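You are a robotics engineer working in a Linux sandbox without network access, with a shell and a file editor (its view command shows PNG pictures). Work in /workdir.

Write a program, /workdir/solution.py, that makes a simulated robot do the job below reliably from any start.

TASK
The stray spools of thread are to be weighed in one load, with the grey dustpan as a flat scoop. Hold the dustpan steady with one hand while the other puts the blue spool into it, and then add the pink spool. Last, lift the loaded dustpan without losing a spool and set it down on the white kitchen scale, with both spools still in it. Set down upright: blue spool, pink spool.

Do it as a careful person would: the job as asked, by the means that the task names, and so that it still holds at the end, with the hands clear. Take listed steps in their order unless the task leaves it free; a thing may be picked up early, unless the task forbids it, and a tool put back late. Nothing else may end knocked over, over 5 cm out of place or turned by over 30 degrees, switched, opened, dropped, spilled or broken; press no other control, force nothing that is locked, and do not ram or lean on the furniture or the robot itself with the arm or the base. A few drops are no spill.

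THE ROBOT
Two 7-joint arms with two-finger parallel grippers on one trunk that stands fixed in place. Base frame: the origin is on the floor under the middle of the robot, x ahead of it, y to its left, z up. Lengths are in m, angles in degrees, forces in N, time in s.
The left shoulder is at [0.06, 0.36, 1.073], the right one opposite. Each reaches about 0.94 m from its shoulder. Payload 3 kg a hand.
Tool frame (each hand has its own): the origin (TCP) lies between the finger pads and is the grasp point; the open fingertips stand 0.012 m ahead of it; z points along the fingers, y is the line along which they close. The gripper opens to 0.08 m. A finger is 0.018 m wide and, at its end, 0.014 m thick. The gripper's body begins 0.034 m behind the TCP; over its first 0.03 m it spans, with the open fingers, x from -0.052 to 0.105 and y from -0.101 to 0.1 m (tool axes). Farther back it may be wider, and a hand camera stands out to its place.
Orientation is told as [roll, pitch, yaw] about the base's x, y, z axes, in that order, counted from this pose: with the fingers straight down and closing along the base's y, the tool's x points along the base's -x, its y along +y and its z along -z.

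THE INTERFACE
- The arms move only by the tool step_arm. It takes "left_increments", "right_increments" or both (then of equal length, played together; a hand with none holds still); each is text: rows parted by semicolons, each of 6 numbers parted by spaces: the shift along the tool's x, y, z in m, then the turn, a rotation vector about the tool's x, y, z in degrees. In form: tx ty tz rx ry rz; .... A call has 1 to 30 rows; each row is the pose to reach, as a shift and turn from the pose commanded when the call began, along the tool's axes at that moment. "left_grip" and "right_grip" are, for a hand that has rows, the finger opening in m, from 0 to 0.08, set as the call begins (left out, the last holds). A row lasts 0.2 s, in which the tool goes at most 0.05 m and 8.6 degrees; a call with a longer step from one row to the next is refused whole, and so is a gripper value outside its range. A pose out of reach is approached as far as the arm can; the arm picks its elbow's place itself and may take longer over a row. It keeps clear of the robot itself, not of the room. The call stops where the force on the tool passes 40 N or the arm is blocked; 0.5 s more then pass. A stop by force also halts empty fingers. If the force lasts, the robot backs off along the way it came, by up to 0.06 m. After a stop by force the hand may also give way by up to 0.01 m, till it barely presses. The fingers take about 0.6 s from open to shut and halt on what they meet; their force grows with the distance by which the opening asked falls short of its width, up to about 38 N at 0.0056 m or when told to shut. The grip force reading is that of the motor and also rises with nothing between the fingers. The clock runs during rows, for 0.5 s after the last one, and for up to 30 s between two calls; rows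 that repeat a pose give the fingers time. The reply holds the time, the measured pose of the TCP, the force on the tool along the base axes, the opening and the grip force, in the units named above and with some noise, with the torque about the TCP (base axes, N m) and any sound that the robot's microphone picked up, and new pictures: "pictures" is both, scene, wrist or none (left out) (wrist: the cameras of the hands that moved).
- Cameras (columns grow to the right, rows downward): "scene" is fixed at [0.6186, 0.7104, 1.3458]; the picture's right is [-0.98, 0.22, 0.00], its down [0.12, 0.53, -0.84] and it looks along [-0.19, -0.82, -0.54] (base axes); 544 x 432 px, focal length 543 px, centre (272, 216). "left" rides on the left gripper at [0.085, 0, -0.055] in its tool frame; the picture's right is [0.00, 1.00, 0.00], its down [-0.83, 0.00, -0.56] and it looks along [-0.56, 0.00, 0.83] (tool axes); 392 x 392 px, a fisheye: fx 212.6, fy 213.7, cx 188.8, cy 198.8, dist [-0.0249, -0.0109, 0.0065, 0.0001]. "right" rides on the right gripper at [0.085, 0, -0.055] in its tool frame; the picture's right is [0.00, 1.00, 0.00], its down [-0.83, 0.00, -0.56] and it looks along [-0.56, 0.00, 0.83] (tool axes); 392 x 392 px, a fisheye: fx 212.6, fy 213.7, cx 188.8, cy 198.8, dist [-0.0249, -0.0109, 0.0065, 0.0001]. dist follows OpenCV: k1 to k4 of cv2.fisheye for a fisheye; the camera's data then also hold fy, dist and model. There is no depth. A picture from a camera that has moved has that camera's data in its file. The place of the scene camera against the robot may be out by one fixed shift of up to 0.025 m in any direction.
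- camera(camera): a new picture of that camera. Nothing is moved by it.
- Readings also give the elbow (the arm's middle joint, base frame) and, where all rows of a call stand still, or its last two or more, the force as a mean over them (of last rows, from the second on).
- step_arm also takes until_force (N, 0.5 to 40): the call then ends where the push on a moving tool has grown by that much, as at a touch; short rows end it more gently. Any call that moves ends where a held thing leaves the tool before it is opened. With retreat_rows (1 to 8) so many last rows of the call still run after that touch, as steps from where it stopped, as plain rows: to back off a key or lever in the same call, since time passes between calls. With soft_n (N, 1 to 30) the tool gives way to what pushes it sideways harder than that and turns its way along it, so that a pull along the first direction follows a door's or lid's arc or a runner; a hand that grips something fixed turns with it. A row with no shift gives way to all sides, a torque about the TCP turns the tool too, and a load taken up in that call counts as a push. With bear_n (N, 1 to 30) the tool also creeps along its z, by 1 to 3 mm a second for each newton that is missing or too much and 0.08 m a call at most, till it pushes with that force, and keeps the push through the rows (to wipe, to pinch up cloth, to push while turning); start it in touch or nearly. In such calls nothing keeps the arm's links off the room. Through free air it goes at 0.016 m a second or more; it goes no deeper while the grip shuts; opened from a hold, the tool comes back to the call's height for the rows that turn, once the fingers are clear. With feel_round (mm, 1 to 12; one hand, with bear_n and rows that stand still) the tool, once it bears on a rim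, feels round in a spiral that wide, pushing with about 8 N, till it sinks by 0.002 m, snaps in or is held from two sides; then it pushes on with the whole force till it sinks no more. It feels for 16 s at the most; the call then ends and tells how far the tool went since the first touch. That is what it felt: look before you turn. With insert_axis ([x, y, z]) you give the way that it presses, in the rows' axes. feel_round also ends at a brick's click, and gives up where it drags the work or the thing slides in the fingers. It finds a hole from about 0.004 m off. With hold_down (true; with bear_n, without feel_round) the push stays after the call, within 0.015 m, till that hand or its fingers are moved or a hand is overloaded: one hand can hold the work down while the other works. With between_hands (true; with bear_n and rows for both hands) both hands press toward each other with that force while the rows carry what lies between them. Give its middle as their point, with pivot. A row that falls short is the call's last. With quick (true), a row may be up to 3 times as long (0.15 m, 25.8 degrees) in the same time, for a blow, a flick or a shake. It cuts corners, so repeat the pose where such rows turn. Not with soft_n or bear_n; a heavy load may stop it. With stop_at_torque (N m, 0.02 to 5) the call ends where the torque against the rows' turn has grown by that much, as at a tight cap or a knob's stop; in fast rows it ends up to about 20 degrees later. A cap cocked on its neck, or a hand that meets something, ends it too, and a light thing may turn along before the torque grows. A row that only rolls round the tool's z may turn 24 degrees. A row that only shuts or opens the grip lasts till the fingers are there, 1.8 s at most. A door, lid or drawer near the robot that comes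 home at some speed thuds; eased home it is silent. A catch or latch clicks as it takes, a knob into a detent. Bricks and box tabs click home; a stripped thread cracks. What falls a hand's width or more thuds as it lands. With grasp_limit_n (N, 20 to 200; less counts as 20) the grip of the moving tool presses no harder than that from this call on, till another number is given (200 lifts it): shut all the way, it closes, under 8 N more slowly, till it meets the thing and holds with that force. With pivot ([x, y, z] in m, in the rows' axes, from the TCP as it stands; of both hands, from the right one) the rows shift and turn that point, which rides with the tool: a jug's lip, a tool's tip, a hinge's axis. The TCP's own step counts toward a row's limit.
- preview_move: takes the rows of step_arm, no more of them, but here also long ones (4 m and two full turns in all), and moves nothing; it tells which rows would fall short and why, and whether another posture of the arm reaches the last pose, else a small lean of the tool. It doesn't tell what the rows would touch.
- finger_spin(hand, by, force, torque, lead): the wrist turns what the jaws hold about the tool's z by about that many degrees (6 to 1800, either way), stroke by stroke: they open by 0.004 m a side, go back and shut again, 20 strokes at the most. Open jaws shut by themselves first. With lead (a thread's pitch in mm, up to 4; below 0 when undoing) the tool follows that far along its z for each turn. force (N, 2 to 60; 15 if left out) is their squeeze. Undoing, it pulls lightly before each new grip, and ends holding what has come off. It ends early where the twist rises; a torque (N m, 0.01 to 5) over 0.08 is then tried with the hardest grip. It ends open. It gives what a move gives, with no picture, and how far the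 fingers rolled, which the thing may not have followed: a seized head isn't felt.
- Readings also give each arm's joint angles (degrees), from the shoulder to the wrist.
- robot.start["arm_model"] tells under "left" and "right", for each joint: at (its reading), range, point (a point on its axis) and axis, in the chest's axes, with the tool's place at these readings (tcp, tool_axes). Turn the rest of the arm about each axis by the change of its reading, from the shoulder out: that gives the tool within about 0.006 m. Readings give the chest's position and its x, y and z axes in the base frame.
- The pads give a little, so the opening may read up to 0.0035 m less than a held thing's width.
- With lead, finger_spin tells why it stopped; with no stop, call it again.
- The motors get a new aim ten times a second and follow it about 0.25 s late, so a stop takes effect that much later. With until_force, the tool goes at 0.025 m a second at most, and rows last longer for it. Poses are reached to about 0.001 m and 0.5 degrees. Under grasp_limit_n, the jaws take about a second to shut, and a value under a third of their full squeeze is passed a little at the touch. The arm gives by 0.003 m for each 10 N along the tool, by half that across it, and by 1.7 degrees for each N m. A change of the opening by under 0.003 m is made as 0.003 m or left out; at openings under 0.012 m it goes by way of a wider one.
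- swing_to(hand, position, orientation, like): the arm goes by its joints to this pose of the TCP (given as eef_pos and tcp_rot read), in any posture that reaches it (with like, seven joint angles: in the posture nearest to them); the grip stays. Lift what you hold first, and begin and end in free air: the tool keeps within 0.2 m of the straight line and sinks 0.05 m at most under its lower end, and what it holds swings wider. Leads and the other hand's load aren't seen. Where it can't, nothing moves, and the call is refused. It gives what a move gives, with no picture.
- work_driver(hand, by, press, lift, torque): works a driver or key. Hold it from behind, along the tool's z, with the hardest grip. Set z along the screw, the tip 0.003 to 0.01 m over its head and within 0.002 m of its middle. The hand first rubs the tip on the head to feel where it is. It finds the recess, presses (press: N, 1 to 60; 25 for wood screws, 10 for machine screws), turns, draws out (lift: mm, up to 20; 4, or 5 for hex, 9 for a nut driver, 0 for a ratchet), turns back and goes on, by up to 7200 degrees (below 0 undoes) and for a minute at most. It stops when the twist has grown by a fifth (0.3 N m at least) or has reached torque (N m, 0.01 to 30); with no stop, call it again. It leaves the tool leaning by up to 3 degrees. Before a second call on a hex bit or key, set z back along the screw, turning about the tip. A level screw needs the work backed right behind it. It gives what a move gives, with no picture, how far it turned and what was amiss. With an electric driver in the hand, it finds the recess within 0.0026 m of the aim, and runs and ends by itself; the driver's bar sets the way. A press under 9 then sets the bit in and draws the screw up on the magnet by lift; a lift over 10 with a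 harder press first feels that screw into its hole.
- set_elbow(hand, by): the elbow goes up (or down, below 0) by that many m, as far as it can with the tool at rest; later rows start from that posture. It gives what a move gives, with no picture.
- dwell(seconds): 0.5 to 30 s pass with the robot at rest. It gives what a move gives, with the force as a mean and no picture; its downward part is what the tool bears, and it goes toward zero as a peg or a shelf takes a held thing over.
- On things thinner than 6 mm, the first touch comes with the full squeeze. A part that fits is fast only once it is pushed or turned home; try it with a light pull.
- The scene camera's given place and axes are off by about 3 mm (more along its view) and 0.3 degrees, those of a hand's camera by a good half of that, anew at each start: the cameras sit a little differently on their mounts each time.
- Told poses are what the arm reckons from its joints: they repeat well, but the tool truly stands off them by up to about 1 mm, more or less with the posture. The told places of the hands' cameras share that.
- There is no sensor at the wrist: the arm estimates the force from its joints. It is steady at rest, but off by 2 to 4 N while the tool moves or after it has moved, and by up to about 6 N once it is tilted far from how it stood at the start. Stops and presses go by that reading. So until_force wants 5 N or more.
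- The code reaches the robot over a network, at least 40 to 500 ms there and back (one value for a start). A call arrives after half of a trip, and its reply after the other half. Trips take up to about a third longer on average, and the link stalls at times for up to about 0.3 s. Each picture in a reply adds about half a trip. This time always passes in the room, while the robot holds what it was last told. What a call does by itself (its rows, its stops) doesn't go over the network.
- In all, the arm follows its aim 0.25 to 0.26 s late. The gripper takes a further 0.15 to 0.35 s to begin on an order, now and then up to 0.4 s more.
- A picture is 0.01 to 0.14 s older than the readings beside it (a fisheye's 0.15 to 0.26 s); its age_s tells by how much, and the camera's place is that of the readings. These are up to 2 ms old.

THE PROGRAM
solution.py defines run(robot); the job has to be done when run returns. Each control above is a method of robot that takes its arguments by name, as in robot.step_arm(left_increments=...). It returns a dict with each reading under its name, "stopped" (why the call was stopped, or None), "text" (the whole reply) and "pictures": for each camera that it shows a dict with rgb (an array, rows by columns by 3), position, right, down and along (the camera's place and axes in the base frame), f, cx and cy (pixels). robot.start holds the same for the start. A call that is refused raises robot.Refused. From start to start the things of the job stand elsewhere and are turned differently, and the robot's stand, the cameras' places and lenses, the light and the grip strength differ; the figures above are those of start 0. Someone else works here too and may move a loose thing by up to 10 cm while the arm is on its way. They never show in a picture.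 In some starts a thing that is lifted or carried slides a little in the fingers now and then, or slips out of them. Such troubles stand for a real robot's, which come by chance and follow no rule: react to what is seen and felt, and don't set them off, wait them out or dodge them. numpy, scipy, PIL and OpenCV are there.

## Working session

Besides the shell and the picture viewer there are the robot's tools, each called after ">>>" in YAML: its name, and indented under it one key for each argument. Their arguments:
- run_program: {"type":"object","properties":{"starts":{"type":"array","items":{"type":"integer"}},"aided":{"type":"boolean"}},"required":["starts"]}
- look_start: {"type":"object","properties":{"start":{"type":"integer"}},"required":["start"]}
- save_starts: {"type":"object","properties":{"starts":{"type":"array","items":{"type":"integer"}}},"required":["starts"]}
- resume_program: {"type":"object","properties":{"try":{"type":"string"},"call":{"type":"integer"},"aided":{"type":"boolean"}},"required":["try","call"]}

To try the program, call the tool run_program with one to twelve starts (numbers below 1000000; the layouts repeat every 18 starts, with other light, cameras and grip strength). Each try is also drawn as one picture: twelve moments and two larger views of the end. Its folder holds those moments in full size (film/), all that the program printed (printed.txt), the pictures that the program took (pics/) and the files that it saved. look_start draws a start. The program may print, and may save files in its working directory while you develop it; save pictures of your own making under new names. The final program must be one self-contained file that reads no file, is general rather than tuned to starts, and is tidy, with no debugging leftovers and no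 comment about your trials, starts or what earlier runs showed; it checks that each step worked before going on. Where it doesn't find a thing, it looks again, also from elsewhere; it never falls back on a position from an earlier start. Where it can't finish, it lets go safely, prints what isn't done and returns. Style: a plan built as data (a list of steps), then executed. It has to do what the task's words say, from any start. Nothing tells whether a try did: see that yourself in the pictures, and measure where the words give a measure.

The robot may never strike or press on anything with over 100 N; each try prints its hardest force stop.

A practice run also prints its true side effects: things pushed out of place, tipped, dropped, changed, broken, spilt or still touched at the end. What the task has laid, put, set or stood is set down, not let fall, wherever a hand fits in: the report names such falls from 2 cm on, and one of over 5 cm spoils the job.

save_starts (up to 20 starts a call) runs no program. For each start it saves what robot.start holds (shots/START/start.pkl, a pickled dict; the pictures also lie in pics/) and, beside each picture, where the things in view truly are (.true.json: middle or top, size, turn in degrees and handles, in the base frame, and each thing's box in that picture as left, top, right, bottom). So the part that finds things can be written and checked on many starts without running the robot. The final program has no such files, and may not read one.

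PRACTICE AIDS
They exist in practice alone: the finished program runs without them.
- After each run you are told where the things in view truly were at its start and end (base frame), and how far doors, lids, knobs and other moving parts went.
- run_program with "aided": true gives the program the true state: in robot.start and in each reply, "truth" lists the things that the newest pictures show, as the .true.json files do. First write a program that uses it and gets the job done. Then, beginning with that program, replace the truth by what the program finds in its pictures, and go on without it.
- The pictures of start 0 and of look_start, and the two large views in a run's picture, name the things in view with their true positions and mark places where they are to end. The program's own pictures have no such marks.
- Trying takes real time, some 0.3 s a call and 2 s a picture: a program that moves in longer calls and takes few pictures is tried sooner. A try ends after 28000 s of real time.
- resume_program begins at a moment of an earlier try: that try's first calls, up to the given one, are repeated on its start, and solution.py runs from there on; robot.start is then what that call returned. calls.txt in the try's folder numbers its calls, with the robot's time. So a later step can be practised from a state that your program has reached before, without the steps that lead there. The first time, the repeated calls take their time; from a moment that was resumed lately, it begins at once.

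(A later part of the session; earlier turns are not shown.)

```bash
cd /workdir; ls; ls dev; wc -l dev/s*.py; cat dev/build.sh
```

```text
dev
pics
runs
shots
solution.py
start0
tmp
base.py
build.sh
cam.py
cs.py
drop.py
drop2.py
ds.py
e1.py
e2.py
e3.py
e4.py
e5.py
e6.py
final.py
final_v1.py
final_v2.py
lib2.py
mont.py
ov.py
p1.py
p1lib.py
p2.py
s1_geom.py
s2_see.py
s3_arms.py
s4_job.py
sum.py
sum.sh
t1.py
t10.py
t11.py
t12.py
t13.py
t14.py
t15.py
t16.py
t2.py
t3.py
t3b.py
t4.py
t5.py
t6.py
t7.py
t8.py
t9.py
tl.py
weak.py
wrap.py
x1.py
  202 dev/s1_geom.py
  304 dev/s2_see.py
  140 dev/s3_arms.py
  519 dev/s4_job.py
   15 dev/sum.py
 1180 total
#!/bin/bash
cd /workdir; cat dev/s1_geom.py dev/s2_see.py dev/s3_arms.py dev/s4_job.py > dev/final.py
if [ "$1" = final ]; then cp dev/final.py solution.py; else cat dev/final.py $2 dev/wrap.py > solution.py; fi
python -c "import ast;ast.parse(open('solution.py').read())"; wc -l solution.py
```

```bash
cd /workdir; cat dev/s1_geom.py dev/s2_see.py
```

```text
"""Load two spools into the dustpan and set the loaded dustpan on the kitchen scale.

A pose is [x, y, z, roll, pitch, yaw] in the base frame, in metres and degrees.
Things are found by fitting the outlines of simple models to the hand cameras' pictures.
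"""
import copy
from collections import namedtuple

import cv2
import numpy as np
from scipy.optimize import linprog
from scipy.spatial import ConvexHull
from scipy.spatial.transform import Rotation

TABLE = 0.74


# ---------------------------------------------------------------- geometry

def pose_of(x, y, height=0.0, yaw=0.0, lean=0.0):
    """A pose over the table; a hand with a lean points its fingers ahead."""
    return np.array([x, y, TABLE + height, 0.0, -lean, yaw])


def raised(pose, by):
    return pose + [0, 0, by, 0, 0, 0]


def wrap(angle):
    return (angle + 180.0) % 360.0 - 180.0


def unit(vectors):
    return vectors / (np.linalg.norm(vectors, axis=-1, keepdims=True) + 1e-12)


def distance(a, b):
    return float(np.hypot(a[0] - b[0], a[1] - b[1]))


def axes_of(poses):
    return Rotation.from_euler("xyz", poses[..., 3:], degrees=True).as_matrix()


def placed(poses, points):
    """Points of a thing in the base frame, for one pose of it or for many."""
    return np.asarray(points) @ np.swapaxes(axes_of(poses), -1, -2) + poses[..., None, :3]


def within(poses, points):
    """Points of the base frame in the frame of a pose, or of each of many."""
    return (np.asarray(points) - (poses[:3] if poses.ndim == 1 else poses[:, None, :3])) @ axes_of(poses)


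def combined(pose, offset):
    """The pose that lies at an offset from another, told in that one's frame."""
    offset = np.asarray(offset, float)
    angles = Rotation.from_matrix(axes_of(pose) @ axes_of(offset)).as_euler("xyz", degrees=True)
    return np.concatenate([(axes_of(pose) @ offset[..., :3, None])[..., 0] + pose[..., :3], angles], -1)


def about(offsets, pivot):
    """The same offsets with their turns taken about a pivot."""
    offsets = np.array(offsets, float)
    offsets[:, :3] += pivot - axes_of(offsets) @ np.asarray(pivot, float)
    return offsets


def inverse(pose):
    angles = Rotation.from_matrix(axes_of(pose).T).as_euler("xyz", degrees=True)
    return np.r_[within(pose, np.zeros(3)), angles]


def lattice(*ranges):
    return np.stack(np.meshgrid(*ranges, indexing="ij"), -1).reshape(-1, len(ranges)).astype(float)


def ring(radius, z, count=20):
    angles = np.linspace(0, 2 * np.pi, count, endpoint=False)
    return np.c_[radius * np.cos(angles), radius * np.sin(angles), np.full(count, z)]


class Solid:
    """A convex part of a thing, with probe points along its edges."""

    def __init__(self, corners, spacing=0.008):
        corners = np.asarray(corners, float)
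        hull = ConvexHull(corners)
        normals = hull.equations[:, :3]
        rows = []
        for face, (triangle, neighbours) in enumerate(zip(hull.simplices, hull.neighbors)):
            for opposite, other in enumerate(neighbours):
                if other > face and normals[face] @ normals[other] < 0.99999:
                    a, b = corners[np.delete(triangle, opposite)]
                    count = max(1, round(np.linalg.norm(b - a) / spacing))
                    rows += [(a + (k + 0.5) / count * (b - a), b - a, normals[face], normals[other])
                             for k in range(count)]
        self.points, self.along, self.one_side, self.other_side = np.swapaxes(rows, 0, 1)
        self.faces = np.unique(hull.equations.round(7), axis=0)

    def outline(self, eye):
        """The probe points on the silhouette as seen from eye, and the way out at each."""
        sight = self.points - eye
        on_edge = (sight * self.one_side).sum(1) * (sight * self.other_side).sum(1) < 0
        out = unit(np.cross(self.along, sight))
        out *= np.sign((out * (self.one_side + self.other_side)).sum(1, keepdims=True))
        return self.points[on_edge], out[on_edge]

    def met_at(self, eye, points):
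        """Where the lines from eye through points enter the part: 1 at the point, inf if never."""
        rate = (points - eye) @ self.faces[:, :3].T + 1e-12
        reach = -(self.faces[:, :3] @ eye + self.faces[:, 3]) / rate
        enters = np.where(rate < 0, reach, 0).max(1)
        leaves = np.where(rate > 0, reach, np.inf).min(1)
        return np.where((0 < enters) & (enters < leaves), enters, np.inf)


def silhouette(parts, eye):
    """The outline of several parts together."""
    points, outs = [], []
    for part in parts:
        edge, out = part.outline(eye)
        free = np.ones(len(edge), bool)
        for other in parts:
            if other is not part:
                free &= np.isinf(other.met_at(eye, edge))
        points.append(edge[free])
        outs.append(out[free])
    return np.vstack(points), np.vstack(outs)


# ---------------------------------------------------------------- the things

# The dustpan's frame lies under the middle of its length, with x toward the lip.
PAN_BACK, PAN_LIP, PAN_SIDE, PAN_WALL, PAN_FLOOR = -0.0425, 0.1695, 0.1215, 0.048, 0.0045
PAN_BODY = Solid([(x, y, z) for y in (-PAN_SIDE, PAN_SIDE) for x, z in (
    (PAN_BACK, 0), (PAN_BACK, PAN_WALL), (0.01, PAN_WALL), (PAN_LIP, 0.002), (PAN_LIP, 0))], 0.012)
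PAN_HANDLE = Solid([(x, y, z + 0.044 - 0.083 * (x + 0.04))
                    for x, radius in ((-0.04, 0.0108), (-0.157, 0.0104), (-0.164, 0.008), (-0.168, 0.003))
                    for y, z, _ in ring(radius, 0, 24)], 0.004)
PAN = (PAN_BODY, PAN_HANDLE)
PAN_CORNERS = lattice([PAN_BACK, PAN_LIP], [-PAN_SIDE, PAN_SIDE], [0])
PAN_RIM = np.vstack([[(x, y, z) for x, y, z in PAN_BODY.points if z > 0.003 and (x < -0.04 or abs(y) > 0.12)],
                     PAN_HANDLE.points[::4]])
PAN_BALANCE = (0.025, 0.0, 0.0)

# The spool's frame lies at its middle, with z along its axis toward the top, the end with the hole.
SPOOL_RADIUS, SPOOL_HALF, THREAD_RADIUS, THREAD_HALF = 0.014, 0.0215, 0.0125, 0.019
SPOOL = tuple(Solid(np.vstack([ring(radius, low), ring(radius, high)]), 0.004) for radius, low, high in (
    (THREAD_RADIUS, -THREAD_HALF, THREAD_HALF),
    (SPOOL_RADIUS, THREAD_HALF, SPOOL_HALF), (SPOOL_RADIUS, -SPOOL_HALF, -THREAD_HALF)))

# The scale's frame lies under its middle, with x away from the display.
SCALE_HALF, SCALE_TOP = np.array([0.11, 0.10]), 0.018
SCALE_PLATFORM, SCALE_BUTTON = (0.018, 0.0, SCALE_TOP), (-0.082, -0.065, SCALE_TOP + 0.002)
SCALE = (Solid([(x + np.sign(x) * (SCALE_HALF[0] - 0.018), y + np.sign(y) * (SCALE_HALF[1] - 0.018), z)
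                for x, y, _ in ring(0.018, 0, 24)[1::2] for z in (0.008, SCALE_TOP)], 0.01),)


def outside_pan(local):
    """How far points, told in the dustpan's frame, lie outside its footprint (below 0: inside)."""
    x, y = local[..., 0], local[..., 1]
    return np.maximum(np.maximum(PAN_BACK - x, x - PAN_LIP), np.abs(y) - PAN_SIDE)


def over_scale(scale, points, margin=0.0):
    return np.all(np.abs(within(scale, points)[..., :2]) < SCALE_HALF - margin, axis=-1)


def lies_level(pan, scale):
    """Whether the dustpan, set down here, would be either clear of the scale or safely on it."""
    clear = outside_pan(within(pan, placed(scale, SCALE[0].points))).min() > 0.01
    return clear or over_scale(scale, placed(pan, PAN_BALANCE)[0], 0.035)


def top_of(pose):
    return axes_of(pose)[:, 2]


def stands(spool):
    return abs(top_of(spool)[2]) > 0.8


def alike(one, other, tolerance):
    """Whether two poses of a thing are at the same place and the same way up."""
    return distance(one, other) < tolerance and top_of(one) @ top_of(other) > 0.9


def heading(vectors):
    return np.degrees(np.arctan2(vectors[..., 1], vectors[..., 0]))


def resting(pan, scale):
    """The pose in which the dustpan lies at this place: on the table, on the scale, or aslant on both."""
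    level = pose_of(pan[0], pan[1], 0.0, pan[5])
    if scale is None:
        return level
    sole = lattice(np.linspace(PAN_BACK, PAN_LIP, 22), np.linspace(-PAN_SIDE, PAN_SIDE, 25), [0])
    ground = SCALE_TOP * over_scale(scale, placed(level, sole))
    height, ahead, aside = linprog([1, *PAN_BALANCE[:2]], A_ub=-np.c_[np.ones(len(sole)), sole[:, :2]],
                                   b_ub=-ground, bounds=(None, None)).x
    return level + [0, 0, height, np.degrees(aside), -np.degrees(ahead), 0]


# ---------------------------------------------------------------- seeing

def ramp(values, low, high):
    return np.clip((values - low) / (high - low), 0.0, 1.0)


# A tone is (red over green, green over blue, brightness, seen); the ratios hold in shadow too.
def wood(tones):
    return ramp(tones[..., 1], 0.12, 0.30)


def blue(tones):
    return ramp(-tones[..., 0] - tones[..., 1], 0.12, 0.32)


def pink(tones):
    return ramp(np.minimum(tones[..., 0], tones[..., 0] - tones[..., 1]), 0.15, 0.33)


def bright(tones):
    return ramp(tones[..., 2], 3.6, 5.2)


def plain(tones):
    return ramp(tones[..., 2], 3.6, 4.2) * (1 - ramp(np.abs(tones[..., :2]).max(-1), 0.12, 0.26))


def white(tones):
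    return ramp(tones[..., 2], 4.3, 4.9) * plain(tones)


THREADS = {"blue": blue, "pink": pink}
HOLE_RANGE = 0.3
TONE_STEPS = np.array([0.25, 0.2, 0.4], np.float32)


class View:
    """A hand camera's picture, with the hand's own parts blanked out."""

    def __init__(self, picture, hand_pose, opening):
        self.eye = np.asarray(picture["position"], float)
        self.axes = np.array([picture["right"], picture["down"], picture["along"]], float)
        self.focal = np.array([picture["f"], picture["fy"]], float)
        self.centre = np.array([picture["cx"], picture["cy"]], float)
        self.lens = np.r_[np.asarray(picture["dist"], float)[::-1], 1.0]
        rgb = np.asarray(picture["rgb"], np.float32)
        red, green, navy = np.moveaxis(np.log(cv2.GaussianBlur(rgb, (0, 0), 0.7) + 6), -1, 0)
        pixels = np.dstack(np.meshgrid(np.arange(rgb.shape[1]), np.arange(rgb.shape[0])))
        self.rays = self._rays(pixels)
        seen = np.linalg.norm(pixels - np.array(rgb.shape[1::-1]) / 2, axis=-1) < 0.54 * rgb.shape[0]
        seen &= ~self._on_hand(hand_pose, opening)
        self.tones = np.dstack([red - green, green - navy, (red + green + navy) / 3, seen]).astype(np.float32)

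    def _rays(self, pixels):
        flat = (pixels - self.centre) / self.focal
        bent = angle = np.linalg.norm(flat, axis=-1, keepdims=True)
        for _ in range(4):
            angle = bent / np.polyval(self.lens, angle ** 2)
        return np.concatenate([unit(flat) * np.sin(angle), np.cos(angle)], -1) @ self.axes

    def _on_hand(self, hand_pose, opening):
        eye, rays = within(hand_pose, self.eye), self.rays @ axes_of(hand_pose)
        covered = rays[..., 2] > -0.34 * rays[..., 0]
        for x in (-0.011, 0.0, 0.011):
            hit = eye + rays * (x - eye[0]) / np.maximum(rays[..., :1], 1e-6)
            aside, behind = np.abs(hit[..., 1]) - opening / 2, hit[..., 2] + 0.015
            covered |= (behind > 0) & (aside > -0.002) & (aside < 0.017 + np.maximum(0, behind - 0.015))
        return covered

    def read(self, points):
        """The tones at which points of the base frame appear."""
        local = ((points - self.eye) @ self.axes.T).astype(np.float32)
        radius = np.hypot(local[..., 0], local[..., 1]) + 1e-9
        angle = np.arctan2(radius, local[..., 2])
        pixels = local[..., :2] * (angle * np.polyval(self.lens, np.minimum(angle, 1.4) ** 2) / radius)[..., None]
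        pixels = (pixels * self.focal + self.centre).astype(np.float32).reshape(-1, points.shape[-2], 2)
        tones = cv2.remap(self.tones, pixels, None, cv2.INTER_LINEAR).reshape(points.shape[:-1] + (4,))
        tones[..., 3] = tones[..., 3] > 0.99
        return tones

    def blanked(self, parts, pose):
        """This view without what a thing at a known pose hides."""
        view = copy.copy(self)
        view.tones = self.tones.copy()
        eye = within(pose, self.eye)
        ahead = eye + self.rays[::2, ::2].reshape(-1, 3) @ axes_of(pose)
        hidden = np.any([np.isfinite(part.met_at(eye, ahead)) for part in parts], axis=0)
        hidden = cv2.dilate(hidden.reshape(self.rays[::2, ::2].shape[:2]).astype(np.uint8), np.ones((5, 5)))
        view.tones[..., 3] *= 1 - cv2.resize(hidden, self.tones.shape[1::-1])
        return view


def share(values, seen):
    """The mean of values over the probes that are seen."""
    return (values * seen).sum(-1) / np.maximum(seen.sum(-1), 1.0)


def edge_probes(view, parts, pose, poses, gap):
    """For each trial pose: the tones just inside and outside the outline, the step between, and what is seen."""
    eye = within(pose, view.eye)
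    points, out = silhouette(parts, eye)
    finest = 1.5 * np.linalg.norm(points - eye, axis=1, keepdims=True) / view.focal[0]
    inner = view.read(placed(poses, points - out * np.maximum(min(gap, 0.008), finest)))
    outer = view.read(placed(poses, points + out * np.maximum(gap, finest)))
    step = np.tanh(np.linalg.norm((inner - outer)[..., :3] / TONE_STEPS, axis=-1)) * (1 - wood(inner))
    return outer, step, inner[..., 3] * outer[..., 3]


def outline_score(parts):
    def score(view, pose, poses, gap):
        _, step, seen = edge_probes(view, parts, pose, poses, gap)
        return ((step - 0.3) * seen).sum(-1)
    return score


def outline_quality(views, parts, pose):
    """How much of a model's outline is met by an edge, and how much of it is in view (1 for all, once)."""
    _, steps, seen = zip(*(edge_probes(view, parts, pose, pose, 0.002) for view in views))
    return float(share(np.hstack(steps), np.hstack(seen))), float(sum(part.mean() for part in seen))


TRIALS = np.vstack([np.zeros(6), np.random.default_rng(0).uniform(-1, 1, (399, 6))])


def fit(views, score, pose, reach, rounds=6, pivot=(0, 0, 0)):
    """The best pose within a reach along and about the thing's own axes, searched from coarse to fine."""
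    for left in range(rounds, 0, -1):
        offsets = about(TRIALS * reach, pivot)
        poses = combined(pose, offsets)
        scores = sum(score(view, pose, poses, max(reach[:3]) / 2.5) for view in views)
        pose = combined(pose, offsets[np.argsort(-scores, kind="stable")[:2 if left > 2 else 8]].mean(0))
        reach = np.multiply(reach, 0.55)
    return pose


# A pattern lists, for a height and a kind of tone, boxes (weight, x from, x to, |y| from, |y| to) in the thing's frame.
PAN_PATTERN = (
    (0.015, wood, ((-1.0, -0.03, 0.16, 0, 0.11), (0.4, -0.03, 0.16, 0.14, 0.16), (0.3, 0.19, 0.21, 0, 0.11))),
    (0.048, wood, ((-0.7, -0.16, -0.07, 0, 0.009), (0.7, -0.16, -0.07, 0.022, 0.045))),
    (0.003, bright, ((-0.7, 0.138, 0.165, 0, 0.1), (0.7, 0.085, 0.12, 0, 0.1))))
SCALE_PATTERN = (
    (SCALE_TOP, white, ((1.0, -0.1, 0.1, 0, 0.09),)),
    (SCALE_TOP, wood, ((0.4, -0.1, 0.1, 0.11, 0.135), (0.2, -0.145, -0.12, 0, 0.09), (0.2, 0.12, 0.145, 0, 0.09))))
MAP_CELL = 0.007
MAP_X, MAP_Y = np.arange(0.05, 1.1, MAP_CELL), np.arange(-0.75, 0.85, MAP_CELL)


def likely_poses(views, pattern, count):
    """The places on the table, and the turns, at which a pattern matches best."""
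    yaws = np.arange(-180, 180, 7.5)
    cells = np.arange(-34, 35) * MAP_CELL
    scores = np.zeros((len(yaws), len(MAP_X), len(MAP_Y)), np.float32)
    for height, kind, boxes in pattern:
        tones = [view.read(lattice(MAP_X, MAP_Y, [TABLE + height]).reshape(len(MAP_X), -1, 3)) for view in views]
        layer = sum((kind(one) - 0.5) * one[..., 3] for one in tones) / np.maximum(1, sum(one[..., 3] for one in tones))
        for score, yaw in zip(scores, yaws):
            x, y, _ = (lattice(cells, cells, [0]) @ axes_of(pose_of(0, 0, 0, yaw))).T
            kernel = np.zeros(len(x), np.float32)
            for weight, x_from, x_to, y_from, y_to in boxes:
                inside = (x >= x_from) & (x <= x_to) & (np.abs(y) >= y_from) & (np.abs(y) <= y_to)
                kernel += weight * inside / inside.sum()
            score += cv2.filter2D(layer, -1, kernel.reshape(len(cells), -1), borderType=cv2.BORDER_CONSTANT)
    found = []
    for _ in range(count):
        turn, i, j = np.unravel_index(scores.argmax(), scores.shape)
        found.append(pose_of(MAP_X[i], MAP_Y[j], 0.0, yaws[turn]))
        scores[np.abs(wrap(yaws - yaws[turn])) < 20, max(i - 6, 0):i + 7, max(j - 6, 0):j + 7] = -9
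    return found


def best_outline(views, parts, guesses, least_seen):
    """The best of the guesses once fitted, or None if no outline is truly there."""
    fits = [fit(views, outline_score(parts), guess, (0.02, 0.02, 0, 0, 0, 7)) for guess in guesses]
    rated = [outline_quality(views, parts, pose) for pose in fits]
    worth = [(quality - 0.3) * seen if quality > 0.55 and seen > least_seen else 0 for quality, seen in rated]
    return fits[int(np.argmax(worth))] if max(worth) > 0 else None


def find_pan(views, scale, last, anywhere):
    """The dustpan, or None; it is sought all over the table, or only as far as it can have been pushed."""
    guesses = likely_poses(views, PAN_PATTERN, 3) + ([] if last is None else [last])
    if not anywhere:
        guesses = [guess for guess in guesses if distance(guess, last) < 0.15 and abs(wrap(guess[5] - last[5])) < 35]
    pose = best_outline(views, PAN, [resting(guess, scale) for guess in guesses], 0.55)
    return None if pose is None else best_outline(views, PAN, [resting(pose, scale)], 0.55)


def find_scale(views, last=None):
    """The scale, or None, turned so that its dark button is where the model has it."""
    if last is not None:
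        pose = best_outline(views, SCALE, [last], 0.2)
        if pose is not None:
            return pose
    pose = best_outline(views, SCALE, likely_poses(views, SCALE_PATTERN, 4), 0.6)
    if pose is None:
        return None

    def button_light(turned):
        tones = np.vstack([view.read(placed(turned, ring(0.006, 0, 8) + SCALE_BUTTON)) for view in views])
        return 1 - share(1 - bright(tones), tones[:, 3])

    return min((pose + [0, 0, 0, 0, 0, turn] for turn in (0, 180)), key=button_light)


def end_face(view, eye, poses):
    """For a spool's nearer end: how squarely it faces the eye, how pale it is and how clearly a hole shows."""
    end = np.sign(eye[2]) * SPOOL_HALF
    face = view.read(placed(poses, np.vstack([ring(0.0012, end, 4), ring(0.0085, end, 12)])))
    middle, around = face[..., :4, :], face[..., 4:, :]
    hole = ramp(np.percentile(around[..., 2], 25, axis=-1) - middle[..., 2].mean(-1), 0.05, 0.5)
    facing = ramp(abs(unit(eye - [0, 0, end])[2]), 0.2, 0.45)
    return facing, (plain(around) * around[..., 3]).mean(-1), hole * middle[..., 3].min(-1)


def spool_score(thread):
    """Edges on the outline, thread colour on the winding and nowhere else, a pale end with a dark hole."""
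    winding = np.vstack([ring(THREAD_RADIUS, z) for z in np.linspace(-0.017, 0.017, 7)])
    rims = np.vstack([ring(SPOOL_RADIUS, z) for z in (-0.0205, 0.0205)])

    def threaded(view, eye, poses, points):
        shown = np.all([part.met_at(eye, points) > 0.99 for part in SPOOL], 0)
        shown &= unit(points[:, :2]) @ unit(eye[:2]) > 0.4
        tones = view.read(placed(poses, points))
        return share(thread(tones) * tones[..., 3], shown)

    def score(view, pose, poses, gap):
        eye = within(pose, view.eye)
        outer, step, seen = edge_probes(view, SPOOL, pose, poses, gap)
        facing, pale, hole = end_face(view, eye, poses)
        return (((1.5 * step - thread(outer)) * seen).mean(-1) + facing * (0.6 * pale + 0.4 * hole)
                + 2 * threaded(view, eye, poses, winding) - threaded(view, eye, poses, rims))
    return score


def spool_quality(view, thread, pose):
    """From 0 to 1, how well thread, flanges, outline and, from close by, the hole agree with a spool at this pose."""
    eye = within(pose, view.eye)
    near = view.rays @ unit(pose[:3] - view.eye) > np.cos(0.036 / np.linalg.norm(eye))
    tones = view.tones[near]
    depths = np.array([part.met_at(eye, eye + view.rays[near] @ axes_of(pose)) for part in SPOOL])
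    hit = np.isfinite(depths.min(0))
    wound, seen = hit & (depths.argmin(0) == 0), tones[:, 3]
    _, step, edge_seen = edge_probes(view, SPOOL, pose, pose, 0.0025)
    shaded = 0.5 * (1 - ramp(tones[:, 2], 3.8, 4.2)) * (1 - wood(tones))
    overlap = share(np.maximum(thread(tones), shaded) * wound, np.maximum(thread(tones), wound) * seen)
    facing, _, hole = end_face(view, eye, pose)
    flanges = max(share(plain(tones), seen * (hit & ~wound)), 0.85 * facing * hole)
    if stands(pose):
        flanges *= 1 - 0.5 * facing * (1 - hole) * (1 - ramp(np.linalg.norm(eye), HOLE_RANGE, HOLE_RANGE + 0.1))
    at_end = silhouette(SPOOL, eye)[0][:, 2] * np.sign(eye[2]) > THREAD_HALF
    edges = share(step, edge_seen * (1 + 3 * facing * at_end))
    return overlap * flanges * edges * (edge_seen.mean() > 0.8)


def fit_spool(view, thread, guess):
    reach = (0.02, 0.02, 0, 0, 0, 0) if stands(guess) else (0, 0.012, 0.02, 22, 0, 0)
    pose = fit([view], spool_score(thread), guess, reach)
    return spool_quality(view, thread, pose), pose


def right_way_round(view, spool, last):
    """A lying spool's pose with its top where the hole shows it to be, or else where it last was."""
    eye = within(spool, view.eye)
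    facing, _, hole = end_face(view, eye, spool)
    if facing > 0.9 and np.linalg.norm(eye) < HOLE_RANGE:
        wrong = (hole > 0.4) != (eye[2] > 0)
    else:
        wrong = last is not None and top_of(spool) @ top_of(last) < 0
    return pose_of(*spool[:2], spool[2] - TABLE, heading(top_of(spool)) + 180 * (not wrong), 89.9)


def thread_patches(view, thread, floor_under):
    """Where on the table, and over what floor, patches of a thread's colour and a spool's size lie."""
    mask = (thread(view.tones) * view.tones[..., 3] > 0.5).astype(np.uint8)
    count, labels, stats, _ = cv2.connectedComponentsWithStats(mask)
    for label in range(1, count):
        ray = unit(view.rays[labels == label].mean(0))
        if ray[2] > -0.3:
            continue
        floor = floor_under(view.eye + ray * (TABLE + 0.03 - view.eye[2]) / ray[2])
        away = (TABLE + floor + 0.02 - view.eye[2]) / ray[2]
        x, y, _ = view.eye + ray * away
        area = stats[label, cv2.CC_STAT_AREA] * (away / view.focal[0]) ** 2
        if 0.4e-4 < area < 16e-4 and 0.1 < x < 0.9 and away < 0.75:
            yield x, y, floor


def find_spool(views, colour, floor_under, last, is_expected):
    """The spool of this colour, standing or lying, or None; a sight counts for more if it is as expected."""
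    thread, best, surest = THREADS[colour], None, 0.0
    for view in views:
        for x, y, floor in thread_patches(view, thread, floor_under):
            fits = [fit_spool(view, thread, pose_of(x, y, floor + SPOOL_HALF))]
            if fits[0][0] < 0.55:
                fits += [fit_spool(view, thread, pose_of(x, y, floor + SPOOL_RADIUS, yaw, 89.9))
                         for yaw in range(0, 180, 30)]
            for quality, pose in fits:
                quality *= 1.45 if is_expected(pose) else 1.0
                sure = quality / (0.5 + np.linalg.norm(pose[:3] - view.eye))
                if quality > 0.34 and sure > surest:
                    best, surest = pose if stands(pose) else right_way_round(view, pose, last), sure
    return best
```

```bash
cd /workdir; cat dev/s3_arms.py
```

```text
# ---------------------------------------------------------------- the arms

class Trouble(Exception):
    """Something didn't go as planned; the hands let go and the plan is taken up anew."""


SHOULDERS = {"left": np.array([0.06, 0.36, 1.073]), "right": np.array([0.06, -0.36, 1.073])}
TWIST_MIDDLE = {"left": -45.0, "right": 45.0}
TOOL_AXES = np.diag([-1.0, 1.0, -1.0])
UPPER_ARM, FOREARM, HAND_LENGTH, WRIST_OFFSET = 0.3266, 0.3928, 0.207, 0.088
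TRAVEL_HEIGHT, TOUCH_FORCE = 0.16, 8


def wrist(hand, poses):
    """From the shoulder to the wrist, with the elbow straight above them."""
    up = axes_of(poses)[..., 2]
    point = poses[..., :3] + HAND_LENGTH * up - SHOULDERS[hand]
    return point - WRIST_OFFSET * unit(point - up * (point * up).sum(-1, keepdims=True))


def bearing(hand, places):
    return heading(places[..., :2] - SHOULDERS[hand][:2])


def twist(hand, poses):
    """How far the last joint is from the middle of its range."""
    return wrap(poses[..., 5] - bearing(hand, poses) - TWIST_MIDDLE[hand])


def unwound(hand, pose):
    """The same pose, with its yaw counted so that a straight blend keeps within the last joint's range."""
    return np.r_[pose[:5], bearing(hand, pose) + TWIST_MIDDLE[hand] + twist(hand, pose)]


def strain(hand, poses):
    """Zero for a pose that is easy on the arm, else about how far it is from one."""
    reach = wrist(hand, poses)
    return (np.maximum(0, 0.22 - np.linalg.norm(reach[..., :2], axis=-1))
            + np.maximum(0, np.linalg.norm(reach, axis=-1) - 0.705)
            + np.maximum(0, np.abs(twist(hand, poses)) - 156) * 0.005)


def eased(hand, pose):
    """The nearest place to look from at which the arm is neither folded up nor stretched out."""
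    reach = wrist(hand, pose)[:2]
    length = np.linalg.norm(reach)
    return pose + np.r_[unit(reach) * (np.clip(length, 0.235, 0.65) - length), 0, 0, 0, 0]


def posture(hand, pose):
    """Joint angles for a pose, with the elbow up and the arm in one upright plane."""
    reach = wrist(hand, pose)
    length, side = np.linalg.norm(reach), 1 if hand == "left" else -1

    def corner(a, b, across):
        return np.degrees(np.arccos(np.clip((a * a + b * b - across * across) / (2 * a * b), -1, 1)))

    shoulder = np.degrees(np.arccos(reach[2] / length)) - corner(length, UPPER_ARM, FOREARM) - 14.63
    elbow = 206.76 - corner(UPPER_ARM, FOREARM, length)
    outward = np.degrees(np.arcsin(-axes_of(pose)[:2, 2] @ unit(reach[:2])))
    first, last = -side * heading(reach), side * (unwound(hand, pose)[5] - heading(reach))
    return [float(angle) for angle in (first, shoulder, 0, elbow, 0, 180 - outward - shoulder - elbow, last)]


def rows_text(start, poses):
    """Poses as rows of shift and turn along the tool's axes at the start."""
    axes = axes_of(start) @ TOOL_AXES
    turns = Rotation.from_matrix(axes.T @ axes_of(poses) @ TOOL_AXES).as_rotvec(degrees=True)
    rows = np.c_[(poses[:, :3] - start[:3]) @ axes, turns]
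    return ";".join(" ".join(f"{value:.5f}" for value in row) for row in rows)


class Arms:
    """The robot's controls, in terms of poses."""

    def __init__(self, robot):
        self.robot = robot
        self.readings = robot.start

    def pose(self, hand):
        return unwound(hand, np.r_[self.readings[hand + "_eef_pos"], self.readings[hand + "_tcp_rot"]])

    def opening(self, hand):
        return self.readings[hand + "_opening"]

    def is_at(self, hand, pose, above=0.0):
        """Whether the hand is at a pose, or no more than so far above it."""
        off = self.pose(hand) - unwound(hand, pose)
        return np.hypot(*off[:2]) < 0.005 and -0.005 < off[2] < 0.005 + above and np.abs(off[3:]).max() < 3

    def move(self, hand, target, speed=0.15, **options):
        """Go straight toward a pose, starting and ending gently; tells whether the hand got there."""
        target = unwound(hand, target)
        way = target - self.pose(hand)
        count = 1.35 * max(np.linalg.norm(way[:3]) / (0.2 * speed), np.abs(way[3:]).sum() / min(7.5, 70 * speed)) + 1
        calls = int(np.ceil(count / 28))
        share_of_way = np.linspace(0, 1, int(np.ceil(count / calls)) + 1)[1:]
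        share_of_way = np.r_[0.35 * share_of_way + 0.65 * share_of_way ** 2 * (3 - 2 * share_of_way), 1.0]
        for calls_left in range(calls, 0, -1):
            start = self.pose(hand)
            poses = start + np.outer(share_of_way, (target - start) / calls_left)
            self.readings = self.robot.step_arm(**{hand + "_increments": rows_text(start, poses)}, **options)
            if self.readings["stopped"] or not self.is_at(hand, poses[-1]):
                return False
        return True

    def reach(self, hand, target, speed=0.15):
        if not self.move(hand, target, speed):
            reason = (self.readings["stopped"] or "out of reach").split(";")[0]
            raise Trouble(f"the {hand} hand didn't get to its place ({reason})")

    def feel(self, hand, target, above=0.0):
        """Creep to a pose and stop at a touch; tells whether the hand got there, or so far above it."""
        self.move(hand, target, 0.035, until_force=TOUCH_FORCE)
        return self.is_at(hand, target, above)

    def rise(self, hand):
        pose = self.pose(hand)
        if pose[2] < TABLE + TRAVEL_HEIGHT - 0.01:
            self.move(hand, raised(pose, TABLE + TRAVEL_HEIGHT - pose[2]), 0.1)

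    def travel(self, hand, target):
        """Go up and over to a pose high above the table, arriving in the arm's easiest posture."""
        self.rise(hand)
        try:
            self.readings = self.robot.swing_to(hand=hand, position=target[:3].tolist(),
                                                orientation=wrap(target[3:]).tolist(), like=posture(hand, target))
        except self.robot.Refused:
            self.move(hand, target)

    def grip(self, hand, width):
        self.readings = self.robot.step_arm(**{hand + "_increments": "0 0 0 0 0 0", hand + "_grip": width})

    def wait(self, seconds):
        self.readings = self.robot.dwell(seconds=seconds)

    def look(self, hand):
        return View(self.robot.camera(camera=hand)["pictures"][hand], self.pose(hand), self.opening(hand))
```

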